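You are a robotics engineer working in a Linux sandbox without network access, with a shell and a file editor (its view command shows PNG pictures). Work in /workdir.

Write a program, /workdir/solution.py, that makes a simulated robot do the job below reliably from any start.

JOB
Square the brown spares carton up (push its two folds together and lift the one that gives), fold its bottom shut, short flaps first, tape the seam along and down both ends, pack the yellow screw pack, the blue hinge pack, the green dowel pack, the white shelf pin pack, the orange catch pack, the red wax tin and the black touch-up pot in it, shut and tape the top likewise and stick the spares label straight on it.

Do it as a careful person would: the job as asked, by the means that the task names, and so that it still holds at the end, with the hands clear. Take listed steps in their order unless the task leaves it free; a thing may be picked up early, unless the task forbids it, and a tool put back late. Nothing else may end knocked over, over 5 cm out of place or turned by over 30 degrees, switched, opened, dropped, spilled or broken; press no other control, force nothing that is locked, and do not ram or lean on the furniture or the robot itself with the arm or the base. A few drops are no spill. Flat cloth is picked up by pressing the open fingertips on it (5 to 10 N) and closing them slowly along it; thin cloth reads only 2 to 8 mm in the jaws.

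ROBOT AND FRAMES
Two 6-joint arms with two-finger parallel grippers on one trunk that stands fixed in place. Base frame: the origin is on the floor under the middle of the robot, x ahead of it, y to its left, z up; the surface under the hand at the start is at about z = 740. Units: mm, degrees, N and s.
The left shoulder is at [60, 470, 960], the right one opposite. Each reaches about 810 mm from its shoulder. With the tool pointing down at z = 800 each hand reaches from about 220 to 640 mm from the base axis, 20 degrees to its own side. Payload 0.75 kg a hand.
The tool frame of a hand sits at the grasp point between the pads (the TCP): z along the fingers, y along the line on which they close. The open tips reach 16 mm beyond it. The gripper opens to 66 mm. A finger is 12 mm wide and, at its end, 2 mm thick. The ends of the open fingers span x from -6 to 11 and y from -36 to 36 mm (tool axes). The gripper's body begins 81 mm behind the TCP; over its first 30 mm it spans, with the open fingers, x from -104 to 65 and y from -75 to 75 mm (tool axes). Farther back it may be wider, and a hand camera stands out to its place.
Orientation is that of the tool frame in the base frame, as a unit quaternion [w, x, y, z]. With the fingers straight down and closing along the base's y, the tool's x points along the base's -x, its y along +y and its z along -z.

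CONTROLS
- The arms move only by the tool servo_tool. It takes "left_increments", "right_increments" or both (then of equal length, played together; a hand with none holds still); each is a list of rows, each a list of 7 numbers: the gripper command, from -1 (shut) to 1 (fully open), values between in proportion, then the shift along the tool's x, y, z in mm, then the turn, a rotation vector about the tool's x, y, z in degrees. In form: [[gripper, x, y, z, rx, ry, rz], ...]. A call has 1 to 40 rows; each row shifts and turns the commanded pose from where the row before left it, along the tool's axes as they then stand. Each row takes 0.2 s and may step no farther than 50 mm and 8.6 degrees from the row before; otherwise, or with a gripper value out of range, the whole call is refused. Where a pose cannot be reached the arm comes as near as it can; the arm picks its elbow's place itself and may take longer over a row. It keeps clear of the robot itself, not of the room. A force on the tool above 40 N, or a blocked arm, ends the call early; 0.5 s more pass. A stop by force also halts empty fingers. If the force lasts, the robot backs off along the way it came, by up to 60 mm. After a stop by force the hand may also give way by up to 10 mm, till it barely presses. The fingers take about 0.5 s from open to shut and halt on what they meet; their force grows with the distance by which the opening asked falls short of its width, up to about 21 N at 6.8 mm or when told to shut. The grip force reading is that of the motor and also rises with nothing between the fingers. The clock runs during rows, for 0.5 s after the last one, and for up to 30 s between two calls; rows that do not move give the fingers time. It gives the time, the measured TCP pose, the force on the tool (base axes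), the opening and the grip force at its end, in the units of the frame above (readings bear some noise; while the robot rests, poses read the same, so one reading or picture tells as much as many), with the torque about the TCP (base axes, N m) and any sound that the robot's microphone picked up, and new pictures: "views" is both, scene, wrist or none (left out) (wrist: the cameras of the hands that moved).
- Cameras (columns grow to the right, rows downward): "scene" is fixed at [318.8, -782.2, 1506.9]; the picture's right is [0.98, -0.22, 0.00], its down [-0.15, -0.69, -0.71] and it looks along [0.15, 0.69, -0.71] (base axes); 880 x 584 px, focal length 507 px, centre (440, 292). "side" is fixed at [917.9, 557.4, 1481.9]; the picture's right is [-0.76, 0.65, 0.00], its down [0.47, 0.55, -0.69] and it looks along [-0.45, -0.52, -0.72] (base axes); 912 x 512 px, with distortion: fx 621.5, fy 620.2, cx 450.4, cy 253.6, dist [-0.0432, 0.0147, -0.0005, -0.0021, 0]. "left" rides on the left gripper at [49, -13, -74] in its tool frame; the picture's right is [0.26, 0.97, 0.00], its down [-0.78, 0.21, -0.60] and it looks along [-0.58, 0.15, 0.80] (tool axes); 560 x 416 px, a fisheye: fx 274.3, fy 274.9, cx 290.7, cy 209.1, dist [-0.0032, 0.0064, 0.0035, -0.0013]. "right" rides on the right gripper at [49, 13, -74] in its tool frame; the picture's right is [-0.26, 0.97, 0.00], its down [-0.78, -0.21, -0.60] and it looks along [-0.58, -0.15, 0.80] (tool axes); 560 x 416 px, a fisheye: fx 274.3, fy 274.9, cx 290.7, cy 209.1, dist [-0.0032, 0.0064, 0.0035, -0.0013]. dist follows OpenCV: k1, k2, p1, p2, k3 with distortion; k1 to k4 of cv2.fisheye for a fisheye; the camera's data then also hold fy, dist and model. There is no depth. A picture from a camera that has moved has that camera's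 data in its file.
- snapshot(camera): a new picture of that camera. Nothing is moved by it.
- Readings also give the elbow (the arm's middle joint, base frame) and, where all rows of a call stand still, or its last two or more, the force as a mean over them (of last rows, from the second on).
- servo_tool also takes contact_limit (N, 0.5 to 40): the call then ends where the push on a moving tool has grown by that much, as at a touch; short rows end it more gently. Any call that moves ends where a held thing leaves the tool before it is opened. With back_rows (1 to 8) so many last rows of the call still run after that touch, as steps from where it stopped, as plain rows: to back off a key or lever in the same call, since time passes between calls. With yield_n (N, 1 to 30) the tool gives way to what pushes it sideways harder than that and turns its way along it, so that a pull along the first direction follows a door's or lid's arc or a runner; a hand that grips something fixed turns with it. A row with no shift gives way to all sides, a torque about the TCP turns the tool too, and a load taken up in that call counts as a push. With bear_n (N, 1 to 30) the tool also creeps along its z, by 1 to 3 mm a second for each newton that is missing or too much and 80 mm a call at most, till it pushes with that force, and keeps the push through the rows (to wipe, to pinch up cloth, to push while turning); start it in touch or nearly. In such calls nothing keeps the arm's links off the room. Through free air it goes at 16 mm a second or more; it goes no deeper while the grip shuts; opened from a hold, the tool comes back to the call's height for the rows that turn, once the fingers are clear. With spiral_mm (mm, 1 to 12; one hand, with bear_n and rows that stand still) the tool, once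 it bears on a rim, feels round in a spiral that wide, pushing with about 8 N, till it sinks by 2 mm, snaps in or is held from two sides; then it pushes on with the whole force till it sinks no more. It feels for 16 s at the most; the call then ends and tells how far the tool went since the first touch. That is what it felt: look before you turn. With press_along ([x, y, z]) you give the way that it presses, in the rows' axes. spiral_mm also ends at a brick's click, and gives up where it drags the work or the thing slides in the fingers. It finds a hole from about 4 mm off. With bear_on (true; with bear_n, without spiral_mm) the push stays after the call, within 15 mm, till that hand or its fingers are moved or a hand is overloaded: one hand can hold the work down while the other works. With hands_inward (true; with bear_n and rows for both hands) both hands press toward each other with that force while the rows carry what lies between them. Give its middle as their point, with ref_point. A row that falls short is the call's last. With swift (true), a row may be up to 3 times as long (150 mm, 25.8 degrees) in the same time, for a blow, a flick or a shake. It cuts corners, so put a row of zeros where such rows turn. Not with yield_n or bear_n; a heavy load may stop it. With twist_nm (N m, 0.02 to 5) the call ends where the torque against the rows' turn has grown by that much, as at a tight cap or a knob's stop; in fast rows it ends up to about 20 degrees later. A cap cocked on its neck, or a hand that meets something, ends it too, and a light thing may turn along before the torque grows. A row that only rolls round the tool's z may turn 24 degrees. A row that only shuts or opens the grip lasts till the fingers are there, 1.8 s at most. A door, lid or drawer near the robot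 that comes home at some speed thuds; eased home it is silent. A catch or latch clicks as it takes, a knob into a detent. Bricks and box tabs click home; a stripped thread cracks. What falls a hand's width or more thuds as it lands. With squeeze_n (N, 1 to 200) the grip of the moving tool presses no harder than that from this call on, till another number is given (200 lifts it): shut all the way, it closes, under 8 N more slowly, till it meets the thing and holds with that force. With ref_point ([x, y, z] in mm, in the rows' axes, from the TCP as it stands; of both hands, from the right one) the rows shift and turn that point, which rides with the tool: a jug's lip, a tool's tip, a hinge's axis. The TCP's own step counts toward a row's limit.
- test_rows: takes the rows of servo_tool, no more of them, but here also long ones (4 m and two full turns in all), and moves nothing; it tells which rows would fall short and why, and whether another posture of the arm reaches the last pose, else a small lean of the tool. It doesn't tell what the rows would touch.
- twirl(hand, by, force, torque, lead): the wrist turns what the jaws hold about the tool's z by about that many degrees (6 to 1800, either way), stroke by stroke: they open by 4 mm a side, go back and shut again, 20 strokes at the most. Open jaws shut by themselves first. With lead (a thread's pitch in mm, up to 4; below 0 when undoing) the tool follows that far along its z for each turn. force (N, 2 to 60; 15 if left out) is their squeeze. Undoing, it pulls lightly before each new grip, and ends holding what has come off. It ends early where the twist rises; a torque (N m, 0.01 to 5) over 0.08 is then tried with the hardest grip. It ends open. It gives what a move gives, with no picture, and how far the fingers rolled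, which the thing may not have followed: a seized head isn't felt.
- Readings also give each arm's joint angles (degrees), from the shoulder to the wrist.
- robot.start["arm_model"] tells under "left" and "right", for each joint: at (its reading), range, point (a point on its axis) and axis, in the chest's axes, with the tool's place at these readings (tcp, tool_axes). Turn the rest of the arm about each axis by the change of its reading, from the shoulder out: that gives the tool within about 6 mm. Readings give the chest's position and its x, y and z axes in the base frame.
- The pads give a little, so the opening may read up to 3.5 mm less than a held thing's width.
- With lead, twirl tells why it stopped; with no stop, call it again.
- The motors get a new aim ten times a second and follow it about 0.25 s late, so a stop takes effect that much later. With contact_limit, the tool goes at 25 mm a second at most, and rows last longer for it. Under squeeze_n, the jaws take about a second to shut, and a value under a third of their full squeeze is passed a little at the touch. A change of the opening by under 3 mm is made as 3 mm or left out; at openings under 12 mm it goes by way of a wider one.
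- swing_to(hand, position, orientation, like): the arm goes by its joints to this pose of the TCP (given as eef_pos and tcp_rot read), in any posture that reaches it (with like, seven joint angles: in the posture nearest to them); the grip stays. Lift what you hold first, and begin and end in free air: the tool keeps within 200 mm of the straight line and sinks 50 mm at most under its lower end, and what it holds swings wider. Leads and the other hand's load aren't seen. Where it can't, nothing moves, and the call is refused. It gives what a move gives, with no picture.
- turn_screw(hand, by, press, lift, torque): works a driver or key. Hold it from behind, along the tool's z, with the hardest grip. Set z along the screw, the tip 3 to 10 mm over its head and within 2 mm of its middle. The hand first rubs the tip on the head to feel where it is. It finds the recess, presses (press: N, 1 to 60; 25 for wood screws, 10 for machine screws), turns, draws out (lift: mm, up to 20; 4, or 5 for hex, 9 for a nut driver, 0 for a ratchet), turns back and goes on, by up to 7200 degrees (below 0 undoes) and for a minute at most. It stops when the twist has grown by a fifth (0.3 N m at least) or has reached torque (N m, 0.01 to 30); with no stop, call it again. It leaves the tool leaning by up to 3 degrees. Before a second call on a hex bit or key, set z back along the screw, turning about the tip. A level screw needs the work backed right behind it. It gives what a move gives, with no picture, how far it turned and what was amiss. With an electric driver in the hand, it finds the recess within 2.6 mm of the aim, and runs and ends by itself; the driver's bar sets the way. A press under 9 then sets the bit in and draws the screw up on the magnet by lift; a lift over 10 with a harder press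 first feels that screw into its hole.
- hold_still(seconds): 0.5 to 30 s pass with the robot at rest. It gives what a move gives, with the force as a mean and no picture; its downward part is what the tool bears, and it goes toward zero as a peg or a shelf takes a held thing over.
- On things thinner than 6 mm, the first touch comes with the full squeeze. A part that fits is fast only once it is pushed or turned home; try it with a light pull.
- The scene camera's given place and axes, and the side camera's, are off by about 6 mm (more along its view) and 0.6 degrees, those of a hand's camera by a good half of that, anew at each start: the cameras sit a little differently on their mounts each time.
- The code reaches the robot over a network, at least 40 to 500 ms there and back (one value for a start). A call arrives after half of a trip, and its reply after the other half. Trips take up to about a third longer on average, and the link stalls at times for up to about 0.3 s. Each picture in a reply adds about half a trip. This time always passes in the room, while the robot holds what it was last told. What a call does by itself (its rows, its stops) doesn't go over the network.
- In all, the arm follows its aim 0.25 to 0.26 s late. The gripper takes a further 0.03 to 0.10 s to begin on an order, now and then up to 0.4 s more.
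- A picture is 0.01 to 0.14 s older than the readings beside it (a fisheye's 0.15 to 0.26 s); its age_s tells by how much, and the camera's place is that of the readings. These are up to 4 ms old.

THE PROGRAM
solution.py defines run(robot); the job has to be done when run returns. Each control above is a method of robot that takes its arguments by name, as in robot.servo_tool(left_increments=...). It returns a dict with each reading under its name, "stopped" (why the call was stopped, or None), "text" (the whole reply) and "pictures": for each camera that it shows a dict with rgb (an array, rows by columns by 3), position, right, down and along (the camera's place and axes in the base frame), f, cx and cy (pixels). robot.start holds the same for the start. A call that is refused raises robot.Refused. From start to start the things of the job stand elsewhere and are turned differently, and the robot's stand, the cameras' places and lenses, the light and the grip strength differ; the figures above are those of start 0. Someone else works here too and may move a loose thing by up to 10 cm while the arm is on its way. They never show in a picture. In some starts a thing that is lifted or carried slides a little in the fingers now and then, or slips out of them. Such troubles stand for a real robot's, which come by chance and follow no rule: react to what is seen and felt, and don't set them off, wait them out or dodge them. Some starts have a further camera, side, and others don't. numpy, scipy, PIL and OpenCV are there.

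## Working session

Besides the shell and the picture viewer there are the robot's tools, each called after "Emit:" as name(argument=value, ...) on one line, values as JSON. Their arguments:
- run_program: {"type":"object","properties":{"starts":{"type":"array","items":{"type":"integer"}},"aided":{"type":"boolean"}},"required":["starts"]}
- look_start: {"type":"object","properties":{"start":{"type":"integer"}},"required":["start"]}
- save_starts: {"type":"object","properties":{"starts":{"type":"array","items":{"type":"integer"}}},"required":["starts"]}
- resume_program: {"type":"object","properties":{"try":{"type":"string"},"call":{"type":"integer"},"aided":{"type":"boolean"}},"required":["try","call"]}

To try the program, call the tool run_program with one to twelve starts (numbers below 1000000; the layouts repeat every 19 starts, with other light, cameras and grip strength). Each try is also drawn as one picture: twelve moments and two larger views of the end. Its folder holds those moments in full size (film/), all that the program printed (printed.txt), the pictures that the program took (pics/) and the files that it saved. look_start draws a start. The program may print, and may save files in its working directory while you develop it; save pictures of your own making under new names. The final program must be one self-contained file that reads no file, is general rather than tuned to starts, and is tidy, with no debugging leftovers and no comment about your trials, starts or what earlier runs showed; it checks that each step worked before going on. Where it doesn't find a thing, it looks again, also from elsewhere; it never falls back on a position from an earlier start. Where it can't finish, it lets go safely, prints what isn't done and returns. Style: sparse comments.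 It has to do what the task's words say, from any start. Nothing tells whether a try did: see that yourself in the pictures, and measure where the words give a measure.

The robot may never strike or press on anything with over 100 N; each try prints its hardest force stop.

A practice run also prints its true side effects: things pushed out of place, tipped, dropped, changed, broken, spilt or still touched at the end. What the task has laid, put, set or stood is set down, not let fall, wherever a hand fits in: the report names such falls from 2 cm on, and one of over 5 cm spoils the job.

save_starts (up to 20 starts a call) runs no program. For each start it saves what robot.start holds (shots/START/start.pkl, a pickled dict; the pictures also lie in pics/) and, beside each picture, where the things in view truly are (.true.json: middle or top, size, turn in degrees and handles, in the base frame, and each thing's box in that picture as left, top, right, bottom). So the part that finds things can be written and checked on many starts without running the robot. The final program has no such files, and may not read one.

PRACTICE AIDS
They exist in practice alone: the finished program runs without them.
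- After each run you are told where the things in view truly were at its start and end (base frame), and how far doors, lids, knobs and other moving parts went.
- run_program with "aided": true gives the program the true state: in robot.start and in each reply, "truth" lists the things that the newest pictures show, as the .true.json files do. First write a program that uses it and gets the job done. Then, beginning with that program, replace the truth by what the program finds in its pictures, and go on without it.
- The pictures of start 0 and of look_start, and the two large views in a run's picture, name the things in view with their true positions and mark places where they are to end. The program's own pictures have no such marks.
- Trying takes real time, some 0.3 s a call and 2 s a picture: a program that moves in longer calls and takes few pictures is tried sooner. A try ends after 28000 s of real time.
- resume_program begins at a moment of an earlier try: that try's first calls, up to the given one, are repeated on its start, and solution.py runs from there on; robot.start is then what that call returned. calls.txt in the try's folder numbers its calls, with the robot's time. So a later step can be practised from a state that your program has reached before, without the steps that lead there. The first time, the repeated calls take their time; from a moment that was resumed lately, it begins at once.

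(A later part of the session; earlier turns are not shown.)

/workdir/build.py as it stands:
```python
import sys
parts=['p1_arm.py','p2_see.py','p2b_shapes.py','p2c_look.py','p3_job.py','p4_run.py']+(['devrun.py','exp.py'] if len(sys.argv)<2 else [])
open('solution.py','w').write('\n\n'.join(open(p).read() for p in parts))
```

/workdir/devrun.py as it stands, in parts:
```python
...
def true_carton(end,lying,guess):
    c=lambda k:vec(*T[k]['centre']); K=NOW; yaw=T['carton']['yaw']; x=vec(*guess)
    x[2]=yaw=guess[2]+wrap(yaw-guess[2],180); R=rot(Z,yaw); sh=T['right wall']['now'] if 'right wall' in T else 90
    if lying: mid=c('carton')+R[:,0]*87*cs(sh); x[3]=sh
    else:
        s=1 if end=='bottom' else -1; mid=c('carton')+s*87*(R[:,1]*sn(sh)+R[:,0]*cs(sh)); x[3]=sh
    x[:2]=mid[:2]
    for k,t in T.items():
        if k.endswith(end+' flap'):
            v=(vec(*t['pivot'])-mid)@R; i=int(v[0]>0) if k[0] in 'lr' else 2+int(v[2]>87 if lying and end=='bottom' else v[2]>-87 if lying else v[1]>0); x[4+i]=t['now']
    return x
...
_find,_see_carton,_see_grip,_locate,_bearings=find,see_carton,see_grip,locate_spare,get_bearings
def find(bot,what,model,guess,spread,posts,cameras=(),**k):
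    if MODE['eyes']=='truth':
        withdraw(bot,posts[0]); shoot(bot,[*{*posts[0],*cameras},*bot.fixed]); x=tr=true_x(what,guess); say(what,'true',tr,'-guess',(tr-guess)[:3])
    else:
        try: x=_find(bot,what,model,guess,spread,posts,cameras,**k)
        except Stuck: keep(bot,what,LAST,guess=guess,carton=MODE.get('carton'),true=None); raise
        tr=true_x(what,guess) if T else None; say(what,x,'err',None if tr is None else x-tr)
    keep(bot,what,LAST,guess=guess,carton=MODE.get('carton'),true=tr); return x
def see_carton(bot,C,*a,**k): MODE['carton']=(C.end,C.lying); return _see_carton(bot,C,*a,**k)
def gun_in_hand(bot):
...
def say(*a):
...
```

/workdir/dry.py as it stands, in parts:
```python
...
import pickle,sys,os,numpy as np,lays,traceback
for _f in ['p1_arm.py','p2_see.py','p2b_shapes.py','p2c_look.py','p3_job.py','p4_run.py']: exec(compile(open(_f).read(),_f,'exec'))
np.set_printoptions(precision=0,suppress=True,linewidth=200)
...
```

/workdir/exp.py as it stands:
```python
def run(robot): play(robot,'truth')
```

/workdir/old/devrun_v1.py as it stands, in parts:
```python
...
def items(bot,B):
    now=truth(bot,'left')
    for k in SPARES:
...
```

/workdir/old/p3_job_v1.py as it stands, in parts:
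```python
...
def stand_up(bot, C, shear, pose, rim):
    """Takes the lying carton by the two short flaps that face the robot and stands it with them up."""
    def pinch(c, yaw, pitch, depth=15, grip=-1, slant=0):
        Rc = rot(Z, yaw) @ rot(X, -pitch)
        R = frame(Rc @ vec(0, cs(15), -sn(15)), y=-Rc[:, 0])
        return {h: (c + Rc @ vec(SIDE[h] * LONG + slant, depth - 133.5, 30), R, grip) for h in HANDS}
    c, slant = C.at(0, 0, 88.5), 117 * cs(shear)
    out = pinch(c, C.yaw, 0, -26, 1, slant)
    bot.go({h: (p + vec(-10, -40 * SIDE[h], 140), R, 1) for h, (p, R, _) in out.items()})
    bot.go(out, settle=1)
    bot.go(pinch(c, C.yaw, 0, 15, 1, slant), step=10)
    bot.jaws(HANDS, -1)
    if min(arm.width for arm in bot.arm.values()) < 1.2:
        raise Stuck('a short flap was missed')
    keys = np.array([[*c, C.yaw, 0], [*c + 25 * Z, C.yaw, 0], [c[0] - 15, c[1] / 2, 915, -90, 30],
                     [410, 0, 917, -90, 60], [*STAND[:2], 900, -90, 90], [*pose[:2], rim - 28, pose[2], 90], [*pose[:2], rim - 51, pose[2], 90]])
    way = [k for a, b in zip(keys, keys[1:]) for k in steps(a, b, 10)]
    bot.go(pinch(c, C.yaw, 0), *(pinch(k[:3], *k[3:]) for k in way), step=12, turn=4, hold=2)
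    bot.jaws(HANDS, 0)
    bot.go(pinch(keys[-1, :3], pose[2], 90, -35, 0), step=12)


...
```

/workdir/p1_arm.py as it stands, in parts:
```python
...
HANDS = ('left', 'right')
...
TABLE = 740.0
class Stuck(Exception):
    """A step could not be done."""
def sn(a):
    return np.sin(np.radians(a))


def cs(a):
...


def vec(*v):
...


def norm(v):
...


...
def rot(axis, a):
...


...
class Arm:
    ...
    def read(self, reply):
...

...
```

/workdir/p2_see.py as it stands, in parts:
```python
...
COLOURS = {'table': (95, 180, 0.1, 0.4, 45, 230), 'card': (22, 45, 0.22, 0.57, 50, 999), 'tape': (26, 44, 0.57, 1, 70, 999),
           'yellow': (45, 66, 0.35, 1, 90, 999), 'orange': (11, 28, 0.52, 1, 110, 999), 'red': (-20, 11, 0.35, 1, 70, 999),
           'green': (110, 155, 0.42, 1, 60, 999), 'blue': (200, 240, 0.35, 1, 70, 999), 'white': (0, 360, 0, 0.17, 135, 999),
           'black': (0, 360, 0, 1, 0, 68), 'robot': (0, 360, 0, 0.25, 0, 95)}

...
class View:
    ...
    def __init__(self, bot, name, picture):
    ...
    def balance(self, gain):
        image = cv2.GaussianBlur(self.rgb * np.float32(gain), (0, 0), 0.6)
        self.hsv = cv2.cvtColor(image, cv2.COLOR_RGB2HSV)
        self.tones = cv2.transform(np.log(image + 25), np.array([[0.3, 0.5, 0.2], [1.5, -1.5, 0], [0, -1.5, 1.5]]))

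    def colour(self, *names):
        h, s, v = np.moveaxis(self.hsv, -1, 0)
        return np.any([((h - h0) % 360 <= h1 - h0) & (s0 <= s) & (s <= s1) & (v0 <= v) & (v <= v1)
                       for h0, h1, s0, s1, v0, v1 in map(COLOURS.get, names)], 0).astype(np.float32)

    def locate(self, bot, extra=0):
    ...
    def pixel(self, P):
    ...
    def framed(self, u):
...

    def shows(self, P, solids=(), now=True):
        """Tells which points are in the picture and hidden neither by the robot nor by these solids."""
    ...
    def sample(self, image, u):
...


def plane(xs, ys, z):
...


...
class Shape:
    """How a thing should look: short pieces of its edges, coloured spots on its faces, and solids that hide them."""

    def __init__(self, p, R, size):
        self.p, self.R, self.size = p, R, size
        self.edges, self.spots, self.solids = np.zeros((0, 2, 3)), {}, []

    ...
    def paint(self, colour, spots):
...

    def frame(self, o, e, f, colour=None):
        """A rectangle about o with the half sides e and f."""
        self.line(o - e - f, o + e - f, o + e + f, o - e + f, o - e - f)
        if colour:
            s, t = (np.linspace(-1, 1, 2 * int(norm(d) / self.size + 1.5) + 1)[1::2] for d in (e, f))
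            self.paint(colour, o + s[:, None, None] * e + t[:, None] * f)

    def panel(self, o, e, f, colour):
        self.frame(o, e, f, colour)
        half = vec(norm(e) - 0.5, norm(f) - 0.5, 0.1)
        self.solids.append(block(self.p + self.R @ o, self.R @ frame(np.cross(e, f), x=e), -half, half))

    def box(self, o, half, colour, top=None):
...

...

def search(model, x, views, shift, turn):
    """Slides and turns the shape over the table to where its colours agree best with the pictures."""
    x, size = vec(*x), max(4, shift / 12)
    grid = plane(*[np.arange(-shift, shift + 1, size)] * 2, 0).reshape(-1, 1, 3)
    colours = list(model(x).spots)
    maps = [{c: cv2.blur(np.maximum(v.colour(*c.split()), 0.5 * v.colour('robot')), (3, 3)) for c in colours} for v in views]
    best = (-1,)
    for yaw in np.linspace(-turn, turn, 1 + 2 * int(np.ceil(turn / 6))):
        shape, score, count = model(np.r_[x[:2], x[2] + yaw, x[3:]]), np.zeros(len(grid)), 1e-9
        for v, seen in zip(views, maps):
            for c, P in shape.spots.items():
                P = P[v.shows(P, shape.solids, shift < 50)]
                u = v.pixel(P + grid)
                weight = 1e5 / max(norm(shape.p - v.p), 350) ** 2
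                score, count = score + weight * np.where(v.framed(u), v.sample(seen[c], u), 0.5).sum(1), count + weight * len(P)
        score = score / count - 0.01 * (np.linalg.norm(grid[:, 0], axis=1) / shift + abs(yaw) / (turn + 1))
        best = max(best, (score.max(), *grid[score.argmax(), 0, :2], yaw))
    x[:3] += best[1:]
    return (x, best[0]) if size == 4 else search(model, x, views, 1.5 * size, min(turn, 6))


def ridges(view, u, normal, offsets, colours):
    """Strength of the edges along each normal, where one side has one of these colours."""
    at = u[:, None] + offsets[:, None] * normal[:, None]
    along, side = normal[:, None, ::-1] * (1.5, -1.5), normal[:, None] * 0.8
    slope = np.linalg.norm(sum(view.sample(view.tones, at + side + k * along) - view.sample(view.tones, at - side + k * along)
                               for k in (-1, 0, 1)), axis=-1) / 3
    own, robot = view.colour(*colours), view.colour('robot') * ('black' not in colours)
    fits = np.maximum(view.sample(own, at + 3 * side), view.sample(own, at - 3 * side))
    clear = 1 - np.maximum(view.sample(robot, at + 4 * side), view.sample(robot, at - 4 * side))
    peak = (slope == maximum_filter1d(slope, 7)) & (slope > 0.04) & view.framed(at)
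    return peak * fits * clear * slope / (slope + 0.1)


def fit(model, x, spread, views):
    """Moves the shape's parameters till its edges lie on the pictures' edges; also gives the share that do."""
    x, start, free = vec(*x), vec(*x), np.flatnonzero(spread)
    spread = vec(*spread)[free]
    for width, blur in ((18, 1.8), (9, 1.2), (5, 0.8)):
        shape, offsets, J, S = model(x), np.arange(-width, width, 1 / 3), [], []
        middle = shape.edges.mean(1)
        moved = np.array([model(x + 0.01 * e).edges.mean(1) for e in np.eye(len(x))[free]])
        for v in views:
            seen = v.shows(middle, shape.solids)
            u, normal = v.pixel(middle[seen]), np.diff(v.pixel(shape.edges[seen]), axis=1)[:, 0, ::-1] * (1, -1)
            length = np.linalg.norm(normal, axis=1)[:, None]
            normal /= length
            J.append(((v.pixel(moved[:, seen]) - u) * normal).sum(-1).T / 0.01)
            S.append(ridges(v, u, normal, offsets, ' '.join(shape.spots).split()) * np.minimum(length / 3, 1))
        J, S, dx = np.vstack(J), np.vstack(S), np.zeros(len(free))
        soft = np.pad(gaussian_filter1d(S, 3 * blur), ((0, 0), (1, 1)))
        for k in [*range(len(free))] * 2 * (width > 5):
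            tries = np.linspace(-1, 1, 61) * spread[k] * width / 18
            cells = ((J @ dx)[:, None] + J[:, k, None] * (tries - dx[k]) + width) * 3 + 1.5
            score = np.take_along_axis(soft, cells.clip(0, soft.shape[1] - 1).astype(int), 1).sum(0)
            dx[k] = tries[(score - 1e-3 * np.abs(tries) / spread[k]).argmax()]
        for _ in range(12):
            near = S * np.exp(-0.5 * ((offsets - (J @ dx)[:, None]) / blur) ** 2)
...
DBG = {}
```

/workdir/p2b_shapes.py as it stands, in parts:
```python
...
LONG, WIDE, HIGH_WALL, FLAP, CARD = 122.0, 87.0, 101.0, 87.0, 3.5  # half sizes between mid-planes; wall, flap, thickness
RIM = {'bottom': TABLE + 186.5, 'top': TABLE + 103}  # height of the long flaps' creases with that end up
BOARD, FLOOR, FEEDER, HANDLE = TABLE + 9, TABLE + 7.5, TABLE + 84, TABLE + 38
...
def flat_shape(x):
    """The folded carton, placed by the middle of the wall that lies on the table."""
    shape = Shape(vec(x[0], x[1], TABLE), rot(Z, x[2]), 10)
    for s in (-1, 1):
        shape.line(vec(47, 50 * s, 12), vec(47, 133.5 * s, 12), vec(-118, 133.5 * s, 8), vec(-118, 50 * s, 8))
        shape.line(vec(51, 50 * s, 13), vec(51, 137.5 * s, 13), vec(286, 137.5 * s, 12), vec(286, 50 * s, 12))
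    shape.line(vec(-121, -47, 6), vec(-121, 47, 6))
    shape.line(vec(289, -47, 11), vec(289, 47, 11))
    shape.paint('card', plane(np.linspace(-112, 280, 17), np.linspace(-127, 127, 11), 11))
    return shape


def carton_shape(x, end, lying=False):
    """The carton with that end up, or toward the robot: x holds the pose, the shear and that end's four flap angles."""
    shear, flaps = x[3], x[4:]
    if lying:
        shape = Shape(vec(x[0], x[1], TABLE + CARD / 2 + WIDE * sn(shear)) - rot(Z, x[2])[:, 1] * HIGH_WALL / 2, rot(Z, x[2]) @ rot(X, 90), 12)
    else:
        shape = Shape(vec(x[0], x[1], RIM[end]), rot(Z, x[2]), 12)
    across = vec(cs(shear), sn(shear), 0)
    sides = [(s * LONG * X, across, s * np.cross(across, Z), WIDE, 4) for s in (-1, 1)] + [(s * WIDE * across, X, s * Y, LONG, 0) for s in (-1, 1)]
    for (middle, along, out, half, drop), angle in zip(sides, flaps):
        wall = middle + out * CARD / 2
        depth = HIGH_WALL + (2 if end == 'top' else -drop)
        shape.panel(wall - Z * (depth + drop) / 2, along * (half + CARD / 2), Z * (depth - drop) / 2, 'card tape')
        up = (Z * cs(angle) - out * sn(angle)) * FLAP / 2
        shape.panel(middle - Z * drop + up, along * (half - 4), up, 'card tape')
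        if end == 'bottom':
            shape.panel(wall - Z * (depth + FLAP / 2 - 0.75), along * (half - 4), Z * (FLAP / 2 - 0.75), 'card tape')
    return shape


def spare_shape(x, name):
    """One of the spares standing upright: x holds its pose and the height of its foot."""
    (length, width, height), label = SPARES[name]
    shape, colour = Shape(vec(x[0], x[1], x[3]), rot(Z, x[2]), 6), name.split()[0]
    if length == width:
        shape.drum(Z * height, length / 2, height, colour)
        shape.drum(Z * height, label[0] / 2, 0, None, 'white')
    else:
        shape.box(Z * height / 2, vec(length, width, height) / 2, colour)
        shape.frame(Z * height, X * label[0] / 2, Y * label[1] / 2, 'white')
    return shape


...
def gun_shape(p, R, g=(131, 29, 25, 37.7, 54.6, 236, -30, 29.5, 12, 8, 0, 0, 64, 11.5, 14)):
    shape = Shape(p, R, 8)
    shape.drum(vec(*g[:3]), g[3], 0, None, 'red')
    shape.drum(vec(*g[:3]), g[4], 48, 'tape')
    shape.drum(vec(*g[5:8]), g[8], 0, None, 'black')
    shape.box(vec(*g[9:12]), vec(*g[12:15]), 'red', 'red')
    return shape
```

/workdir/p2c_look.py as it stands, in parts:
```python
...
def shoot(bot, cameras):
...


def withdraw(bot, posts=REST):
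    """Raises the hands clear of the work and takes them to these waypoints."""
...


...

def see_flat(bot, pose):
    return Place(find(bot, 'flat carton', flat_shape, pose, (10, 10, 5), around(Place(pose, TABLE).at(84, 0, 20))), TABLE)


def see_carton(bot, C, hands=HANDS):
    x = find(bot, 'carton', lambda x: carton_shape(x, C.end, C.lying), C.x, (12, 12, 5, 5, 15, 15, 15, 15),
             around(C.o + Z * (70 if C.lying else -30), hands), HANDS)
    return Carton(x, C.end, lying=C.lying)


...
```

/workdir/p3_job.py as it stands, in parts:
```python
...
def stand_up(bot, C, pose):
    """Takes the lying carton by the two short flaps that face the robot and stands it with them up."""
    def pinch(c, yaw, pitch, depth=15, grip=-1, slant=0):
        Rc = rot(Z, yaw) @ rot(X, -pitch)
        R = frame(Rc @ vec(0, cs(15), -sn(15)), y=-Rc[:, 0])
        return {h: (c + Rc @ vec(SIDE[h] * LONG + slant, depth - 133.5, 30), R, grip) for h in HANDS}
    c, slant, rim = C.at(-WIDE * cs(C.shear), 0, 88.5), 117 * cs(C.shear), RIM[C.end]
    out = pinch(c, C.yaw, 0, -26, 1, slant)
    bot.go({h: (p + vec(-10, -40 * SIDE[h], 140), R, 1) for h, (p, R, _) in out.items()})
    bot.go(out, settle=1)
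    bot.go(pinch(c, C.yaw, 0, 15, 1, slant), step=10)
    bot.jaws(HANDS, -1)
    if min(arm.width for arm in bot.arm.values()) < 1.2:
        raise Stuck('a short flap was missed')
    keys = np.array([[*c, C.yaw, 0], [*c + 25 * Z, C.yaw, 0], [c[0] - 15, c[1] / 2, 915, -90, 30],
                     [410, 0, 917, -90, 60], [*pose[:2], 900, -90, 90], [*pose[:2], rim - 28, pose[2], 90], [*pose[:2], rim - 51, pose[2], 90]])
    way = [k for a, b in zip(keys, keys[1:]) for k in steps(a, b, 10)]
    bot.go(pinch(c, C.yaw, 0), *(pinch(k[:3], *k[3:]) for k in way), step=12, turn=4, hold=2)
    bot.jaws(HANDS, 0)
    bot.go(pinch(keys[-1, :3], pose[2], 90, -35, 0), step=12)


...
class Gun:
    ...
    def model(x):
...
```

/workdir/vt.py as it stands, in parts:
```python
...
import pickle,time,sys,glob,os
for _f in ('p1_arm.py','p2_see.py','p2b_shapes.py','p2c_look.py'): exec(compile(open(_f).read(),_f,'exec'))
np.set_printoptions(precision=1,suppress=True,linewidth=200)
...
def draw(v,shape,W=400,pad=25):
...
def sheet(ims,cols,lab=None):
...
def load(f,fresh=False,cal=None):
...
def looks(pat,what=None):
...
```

View /workdir/v/a.png

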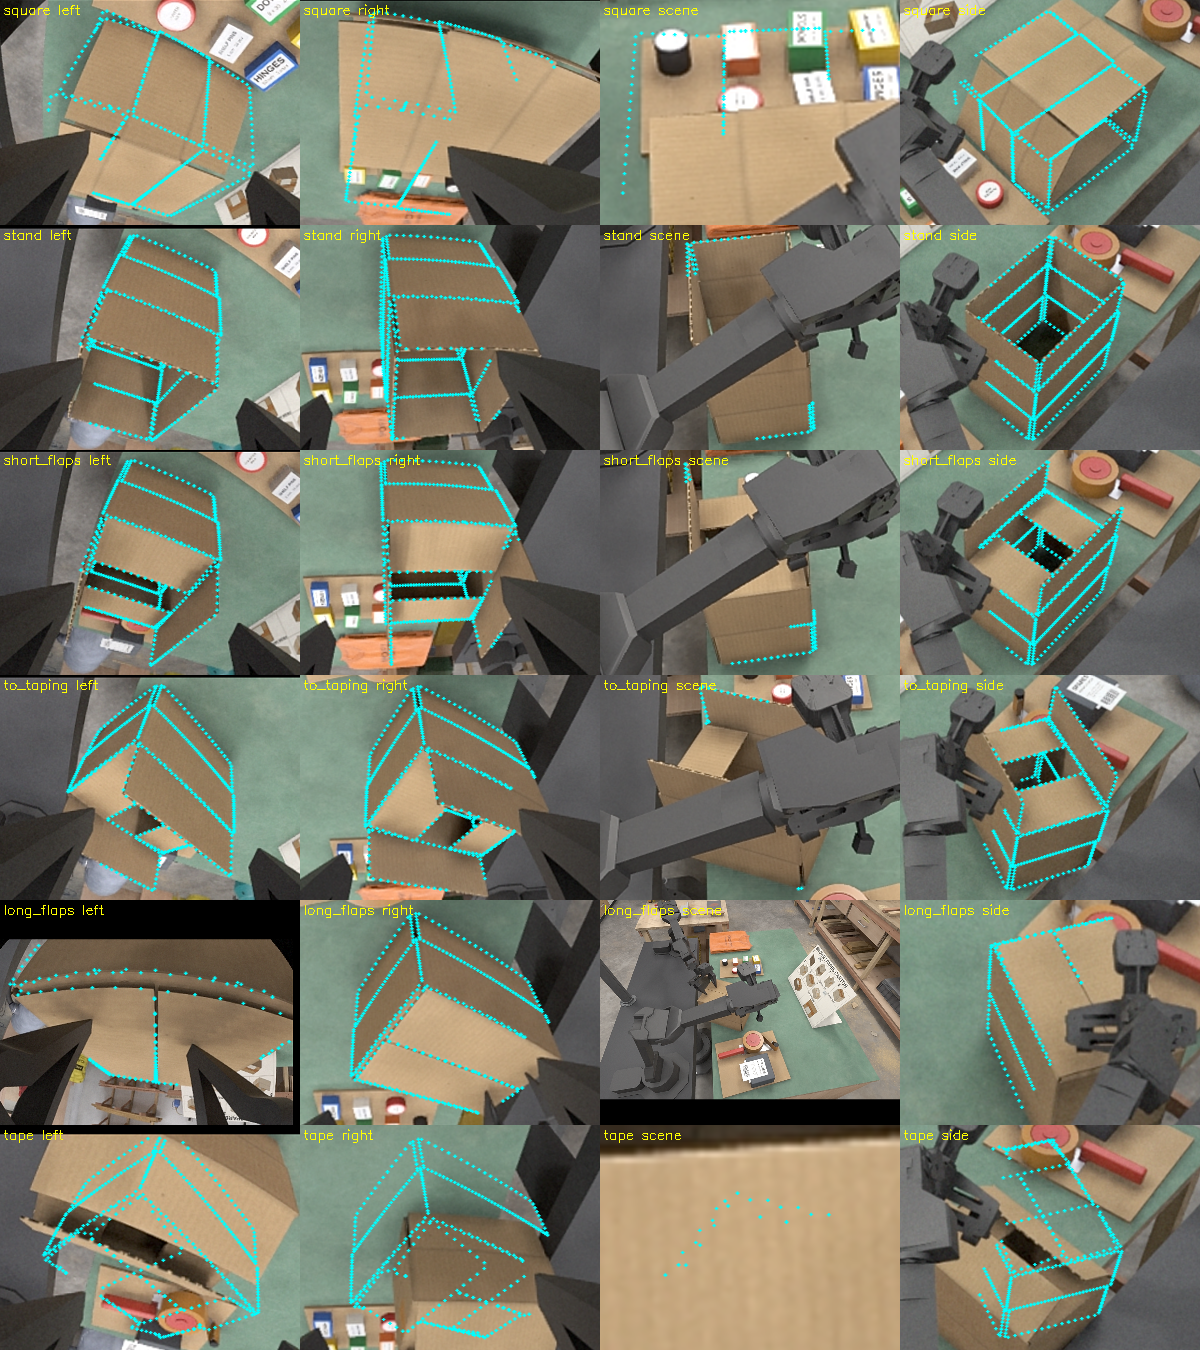

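```bash
cd /workdir; python - <<'EOF'
s=open('p2_see.py').read()
s=s.replace('''        self.hsv = cv2.cvtColor(image, cv2.COLOR_RGB2HSV)
''','''        self.hsv, self.masks = cv2.cvtColor(image, cv2.COLOR_RGB2HSV), {}
''')
s=s.replace('''    def colour(self, *names):
        h, s, v = np.moveaxis(self.hsv, -1, 0)
        return np.any([((h - h0) % 360 <= h1 - h0) & (s0 <= s) & (s <= s1) & (v0 <= v) & (v <= v1)
                       for h0, h1, s0, s1, v0, v1 in map(COLOURS.get, names)], 0).astype(np.float32)
''','''    def colour(self, names):
        if names not in self.masks:
            h, s, v = np.moveaxis(self.hsv, -1, 0)
            self.masks[names] = np.any([((h - h0) % 360 <= h1 - h0) & (s0 <= s) & (s <= s1) & (v0 <= v) & (v <= v1)
                                        for h0, h1, s0, s1, v0, v1 in map(COLOURS.get, names.split())], 0).astype(np.float32)
        return self.masks[names]
''')
s=s.replace('''    def __init__(self, p, R, size):
        self.p, self.R, self.size = p, R, size
''','''    def __init__(self, p, R, size, colours):
        self.p, self.R, self.size, self.colours = p, R, size, colours
''')
s=s.replace('''    def frame(self, o, e, f, colour=None):''','''    def surround(self, colour, o, e, f):
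        self.paint(colour, [o + s * e + t * f for s in np.linspace(-1, 1, 9) for t in np.linspace(-1, 1, 9) if max(abs(s), abs(t)) == 1])

    def frame(self, o, e, f, colour=None):''')
a=s.index('def search(')
s=s[:a]+'''def search(model, x, views, shift, turn):
    """Slides and turns the shape over the table to where its colours agree best with the pictures."""
    x, size = vec(*x), min(model(x).size * 1.3, max(3, shift / 8))
    grid = plane(*[np.arange(-shift, shift + 1, size)] * 2, 0).reshape(-1, 1, 3)
    maps = [{c: cv2.blur(np.maximum(v.colour(c), 0.4 * v.colour('robot')), (3, 3)) for c in model(x).spots} for v in views]
    best = (-1,)
    for yaw in np.linspace(-turn, turn, 1 + 2 * int(np.ceil(turn / max(3, turn / 4)))):
        shape, score = model(np.r_[x[:2], x[2] + yaw, x[3:]]), 0
        for c, spots in shape.spots.items():
            hits, count = np.full(len(grid), 0.3), 1
            for v, seen in zip(views, maps):
                P = spots[v.shows(spots, shape.solids, shift < 50)]
                u = v.pixel(P[::len(P) // (30 if shift > 50 else 120) + 1] + grid)
                weight = 1e5 / max(norm(shape.p - v.p), 300) ** 2
                hits, count = hits + weight * np.where(v.framed(u), v.sample(seen[c], u), 0.4).sum(1), count + weight * u.shape[1]
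            score = score + np.log(0.05 + hits / count) / len(shape.spots)
        score = np.exp(score) - 0.05 - 0.01 * (np.linalg.norm(grid[:, 0], axis=1) / shift + abs(yaw) / (turn + 1))
        best = max(best, (score.max(), *grid[score.argmax(), 0, :2], yaw))
    x[:3] += best[1:]
    return (x, best[0]) if size == 3 else search(model, x, views, min(24, 2 * size), turn / 5)


def ridges(view, shape, offsets):
    """For each visible piece of edge, the strength of the picture's edges along its normal, where one side has the thing's colour."""
    seen = view.shows(shape.edges.mean(1), shape.solids)
    u, normal = view.pixel(shape.edges[seen].mean(1)), np.diff(view.pixel(shape.edges[seen]), axis=1)[:, 0, ::-1] * (1, -1)
    length = np.linalg.norm(normal, axis=1)[:, None]
    normal /= length
    at = u[:, None] + offsets[:, None] * normal[:, None]
    along, side = normal[:, None, ::-1] * (1.5, -1.5), normal[:, None] * 0.8
    slope = np.linalg.norm(sum(view.sample(view.tones, at + side + k * along) - view.sample(view.tones, at - side + k * along)
                               for k in (-1, 0, 1)), axis=-1) / 3
    own, robot = view.colour(shape.colours), view.colour('robot') * ('black' not in shape.colours)
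    fits = np.maximum(view.sample(own, at + 3 * side), view.sample(own, at - 3 * side))
    clear = 1 - np.maximum(view.sample(robot, at + 4 * side), view.sample(robot, at - 4 * side))
    peak = (slope == maximum_filter1d(slope, 7)) & (slope > 0.04) & view.framed(at)
    return peak * fits * clear * slope / (slope + 0.1) * np.minimum(length / 3, 1), seen, u, normal


def support(shape, views):
    return sum((ridges(v, shape, np.arange(-6, 6.1, 0.5))[0][:, 4:-4].max(1) - 0.25).sum() for v in views)


def scan(model, x, views, k, values):
    """Tries one parameter over its whole range."""
    tries = [np.r_[x[:k], value, x[k + 1:]] for value in (x[k], *values)]
    return tries[np.argmax([support(model(y), views) + 3 * (y is tries[0]) for y in tries])]


def fit(model, x, spread, views):
    """Moves the shape's parameters till its edges lie on the pictures' edges; also gives the share that do."""
    x, start, free = vec(*x), vec(*x), np.flatnonzero(spread)
    spread = vec(*spread)[free]
    for width, blur in ((18, 1.8), (9, 1.2), (5, 0.8)):
        shape, offsets, J, S = model(x), np.arange(-width, width, 1 / 3), [], []
        moved = np.array([model(x + 0.01 * e).edges.mean(1) for e in np.eye(len(x))[free]])
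        for v in views:
            strength, seen, u, normal = ridges(v, shape, offsets)
            J.append(((v.pixel(moved[:, seen]) - u) * normal).sum(-1).T / 0.01)
            S.append(strength)
'''+s[s.index('        J, S, dx = np.vstack(J)'):]
open('p2_see.py','w').write(s)
s=open('p2b_shapes.py').read()
s=s.replace("rot(Z, x[2]), 10)","rot(Z, x[2]), 10, 'card')").replace('''11), 11))
''','''11), 11))
    shape.surround('table', 84 * X, 215 * X, 150 * Y)
''')
s=s.replace('''    """The carton with that end up, or toward the robot: x holds the pose, the shear and that end's four flap angles."""''','''    """The carton with that end up, or toward the robot: x holds the pose, the shear and that end's four flap angles."""''')
a,b=s.index('    if lying:\n'),s.index('    sides = ')
s=s[:a]+'''    across, R = vec(cs(shear), sn(shear), 0), rot(Z, x[2])
    shape = Shape(vec(x[0], x[1], TABLE), R, 12, 'card tape')
    shape.surround('table', 0 * Z, 150 * X, (150 if lying else 112) * Y)
    if lying:
        shape.R = R @ rot(X, 90)
        shape.p = shape.p + shape.R @ (WIDE * across + vec(0, CARD, HIGH_WALL) / 2)
    else:
        shape.p = vec(x[0], x[1], RIM[end])
'''+s[b:]
s=s.replace("shape, colour = Shape(vec(x[0], x[1], x[3]), rot(Z, x[2]), 6), name.split()[0]","colour = name.split()[0]\n    shape = Shape(vec(x[0], x[1], x[3]), rot(Z, x[2]), 6, colour + ' white')\n    shape.surround('card table', 0 * Z, X * (length / 2 + 7), Y * (width / 2 + 7))")
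s=s.replace('''        shape.box(Z * height / 2, vec(length, width, height) / 2, colour)
''','''        half = vec(length, width, height) / 2
        for s in (-1, 1):
            shape.panel(half * (s, 0, 1), half * Y, half * Z, colour)
            shape.panel(half * (0, s, 1), half * X, half * Z)
        shape.panel(Z * height, half * X, half * Y)
''')
s=s.replace('''rot(Z, x[2]), 6)
    shape.frame(0 * Z, 57 * X, 38 * Y, 'white')
''','''rot(Z, x[2]), 6, 'white')
    shape.frame(0 * Z, 57 * X, 38 * Y, 'white')
    shape.surround('card tape robot black slate', 0 * Z, 68 * X, 49 * Y)
''').replace("Shape(p, R, 8)","Shape(p, R, 8, 'red tape black')")
open('p2b_shapes.py','w').write(s)
s=open('p2_see.py').read()
s=s.replace("def panel(self, o, e, f, colour):","def panel(self, o, e, f, colour=None):").replace("'robot': (0, 360, 0, 0.25, 0, 95)}","'robot': (0, 360, 0, 0.25, 0, 95), 'slate': (180, 260, 0, 0.4, 0, 140)}")
open('p2_see.py','w').write(s)
s=open('p3_job.py').read()
s=s.replace("C.at(-WIDE * cs(C.shear), 0, 88.5)","C.at(0, 0, 88.5)")
open('p3_job.py','w').write(s)
s=open('p2c_look.py').read()
a,b=s.index('def find('),s.index('def see_flat')
s=s[:a]+'''def match(model, guess, spread, views, shift, turn, ranges=()):
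    x, agree = search(model, guess, views, shift, turn * (spread[2] > 0))
    x, sharp = fit(model, x, spread, views)
    y = x
    for k, values in ranges:
        y = scan(model, y, views, k, values)
    if (y != x).any():
        x, agree = search(model, y, views, 24, 6)
        x, sharp = fit(model, x, spread, views)
    DBG.update(agree=agree, sharp=sharp)
    return x, agree * sharp


def find(bot, what, model, guess, spread, posts, cameras=(), ranges=()):
    """Looks for a thing near where it should be, then farther off, then from elsewhere."""
    for post in posts:
        if post:
            withdraw(bot, post)
        views = shoot(bot, [*{*post, *cameras}, *bot.fixed])
        for shift, turn in ((24, 6), (150, 40)):
            x, quality = match(model, guess, spread, views, shift, turn, ranges)
            if quality > 0.28:
                return x
    raise Stuck(f'the {what} was not found')


'''+s[b:]
s=s.replace('''    x = find(bot, 'carton', lambda''','''    ranges = [(3, range(20, 120, 6))] if C.lying else [(k, range(-70, 100, 9)) for k in (6, 7, 4, 5)]
    x = find(bot, 'carton', lambda''').replace("hands), HANDS)","hands), HANDS, ranges)")
open('p2c_look.py','w').write(s)
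s=open('devrun.py').read()
s=s.replace("mid=c('carton')+R[:,0]*87*cs(sh); x[3]=sh","mid=c('carton'); x[3]=sh").replace("def find(bot,what,model,guess,spread,posts,cameras=(),**k):","def find(bot,what,model,guess,spread,posts,cameras=(),*a,**k):").replace("posts,cameras,**k)","posts,cameras,*a,**k)")
s=s.replace("say(what,x,'err',None if tr is None else x-tr)","say(what[:10],x.round().astype(int).tolist(),'e',None if tr is None else (x-tr).round().astype(int).tolist(),'%.2f %.2f'%(DBG['agree'],DBG['sharp']))")
s=s.replace("int(v[0]>0) if k[0] in 'lr'","int(v[0]>0 if not lying else k[0]=='r') if k[0] in 'lr'")
open('devrun.py','w').write(s)
s=open('dry.py').read(); open('dry.py','w').write(s.replace("cameras=(),**k):","*a,**k):"))
EOF
cat > t11.py <<'EOF'
exec(open('vt.py').read())
ims=[]; lab=[]; I=lambda x:np.round(x).astype(int).tolist()
for f in looks(sys.argv[1],sys.argv[2].split(',')):
    bot,views,d=load(f); w=d['what']; t=time.time(); ranges=(); tr=d['true']
    if len(sys.argv)>3 and sys.argv[3]=='noside': views=[v for v in views if v.name!='side']
    if w=='carton':
        end,lying=d['carton']; m=lambda x:carton_shape(x,end,lying); sp=(12,12,5,5,15,15,15,15); ranges=[(3,range(20,120,6))] if lying else [(k,range(-70,100,9)) for k in(6,7,4,5)]
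        if lying and '/062' in f: tr[:2]-=rot(Z,tr[2])[:2,0]*87*cs(tr[3])
    elif w=='flat carton': m,sp=flat_shape,(10,10,5)
    elif w=='label': m,sp=label_shape,(6,6,8,0)
    elif w=='tape gun': m,sp=lambda x:gun_shape(vec(x[0],x[1],HANDLE),rot(Z,x[2])),(8,8,5)
    else: m,sp=lambda x:spare_shape(x,w),(6,6,8*('pack' in w),0)
    out=f'{f[9:16]} {w[:6]} {d["step"][0]}'
    for shift,turn in ((24,6),(150,40)):
        x,q=match(m,d['guess'],sp,views,shift,turn,ranges); out+=' | %s %.2f %.2f'%(I(x if tr is None else x-tr),DBG['agree'],DBG['sharp'])
        if q>0.28 and 'all' not in sys.argv: break
    print(out,'%.1fs'%(time.time()-t))
    ims+=[draw(v,m(x),300,10) for v in sorted(views,key=lambda v:v.name)[:2]]; lab+=[f'{f[14:16]} {d["step"][1]} {k}' for k in sorted(v.name for v in views)[:2]]
sheet(ims[:24],6,lab)
EOF
export OMP_NUM_THREADS=1; python t11.py '062_start[23]' carton noside > v/d1.txt & python t11.py '062_start*' 'flat carton,label,tape gun' noside all; wait; cat v/d1.txt
```

```text
start14 label 0 | [36, 4, 0, 0] 0.73 0.37 | [3, -1, 1, 0] 0.96 0.58 0.3s
start14 flat c 0 | [2, -2, 0] 0.81 0.90 | [2, -2, 0] 0.89 0.88 0.3s
start14 flat c 1 | [1, -2, 0] 0.92 0.79 | [1, -2, 0] 0.90 0.80 0.3s
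start2/ label 0 | [0, -1, 0, 0] 0.96 0.82 | [0, -1, 0, 0] 0.98 0.78 0.2s
start2/ flat c 0 | [36, -2, 0] 0.69 0.30 | [4, -3, 0] 0.72 0.74 0.3s
start2/ flat c 1 | [5, -4, 0] 0.76 0.73 | [5, -4, 0] 0.75 0.73 0.3s
start2/ tape g 6 | [-1, -1, -1] 0.75 0.42 | [-1, -1, -1] 0.75 0.43 0.4s
start3/ label 0 | [1, -1, -1, 0] 0.89 0.67 | [0, -1, -1, 0] 0.97 0.83 0.2s
start3/ flat c 0 | [0, -2, 0] 0.85 0.76 | [0, -2, 0] 0.84 0.76 0.3s
start3/ flat c 1 | [0, -2, 0] 0.81 0.73 | [0, -2, 0] 0.81 0.74 0.3s
start3/ tape g 6 | [-2, -1, -2] 0.72 0.82 | [-2, -1, -2] 0.71 0.82 0.4s
start7/ label 0 | [-52, 1, 0, 0] 0.61 0.26 | [-7, 3, -1, 0] 0.96 0.44 0.2s
start7/ flat c 0 | [-38, 3, 0] 0.60 0.36 | [3, 3, 0] 0.82 0.80 0.3s
start7/ flat c 1 | [3, 3, -1] 0.85 0.79 | [3, 3, -1] 0.85 0.79 0.3s
start9/ label 0 | [51, 24, -1, 0] 0.56 0.21 | [0, 0, 0, 0] 0.95 0.84 0.3s
start9/ flat c 0 | [1, -1, 0] 0.71 0.75 | [1, -1, 0] 0.84 0.76 0.3s
start9/ flat c 1 | [0, -1, 0] 0.95 0.69 | [0, -1, 0] 0.92 0.67 0.3s
start2/ carton 1 | [2, -3, 0, -1, -3, 2, 4, 2] 0.79 0.41 0.6s
start2/ carton 2 | [4, -1, 0, -2, 2, 2, 0, 1] 0.95 0.55 2.1s
start2/ carton 3 | [4, -2, -1, 0, -2, -2, -1, 1] 0.87 0.56 1.8s
start2/ carton 4 | [3, -3, -1, 1, 0, -1, 1, -2] 0.83 0.56 1.7s
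start2/ carton 5 | [1, -2, -1, 3, -3, 5, -1, -2] 0.86 0.59 1.6s
start3/ carton 1 | [2, 0, 0, 1, -1, 13, 1, -1] 0.76 0.59 0.8s
start3/ carton 2 | [0, 0, -1, -1, 1, 1, -2, 1] 0.92 0.62 1.6s
start3/ carton 3 | [-2, -1, 1, -1, -1, -1, 88, 0] 0.85 0.60 1.8s
start3/ carton 4 | [0, -1, 0, 1, 0, -1, -1, 1] 0.81 0.65 1.5s
start3/ carton 5 | [-1, 0, 0, 2, 3, 2, 0, -2] 0.87 0.72 1.6s
start3/ carton 6 | [32, -91, -33, -7, -171, 0, 23, -139] 0.60 0.14 | [-1, -1, 0, 1, 1, 3, 0, 0] 0.81 0.68 3.7s
```

```bash
cd /workdir && ls && wc -l p*.py devrun.py exp.py
```

```text
__pycache__
ba.py
build.py
c2.py
cam.py
core.py
d0.py
d1.py
design.py
devrun.py
dry.py
dx.py
exp.py
kin.py
lay.py
lays.py
mk.py
old
p1_arm.py
p2_see.py
p2b_shapes.py
p2c_look.py
p3_job.py
p4_run.py
pics
runs
sh.py
shots
show.py
solution.py
start0
t1.py
t10.py
t11.py
t2.py
t3.py
t4.py
t5.py
t6.py
t7.py
t8.py
t9.py
tools.py
v
vt.py
vv.py
  290 p1_arm.py
  307 p2_see.py
  101 p2b_shapes.py
  135 p2c_look.py
  378 p3_job.py
  118 p4_run.py
   94 devrun.py
    1 exp.py
 1424 total
```

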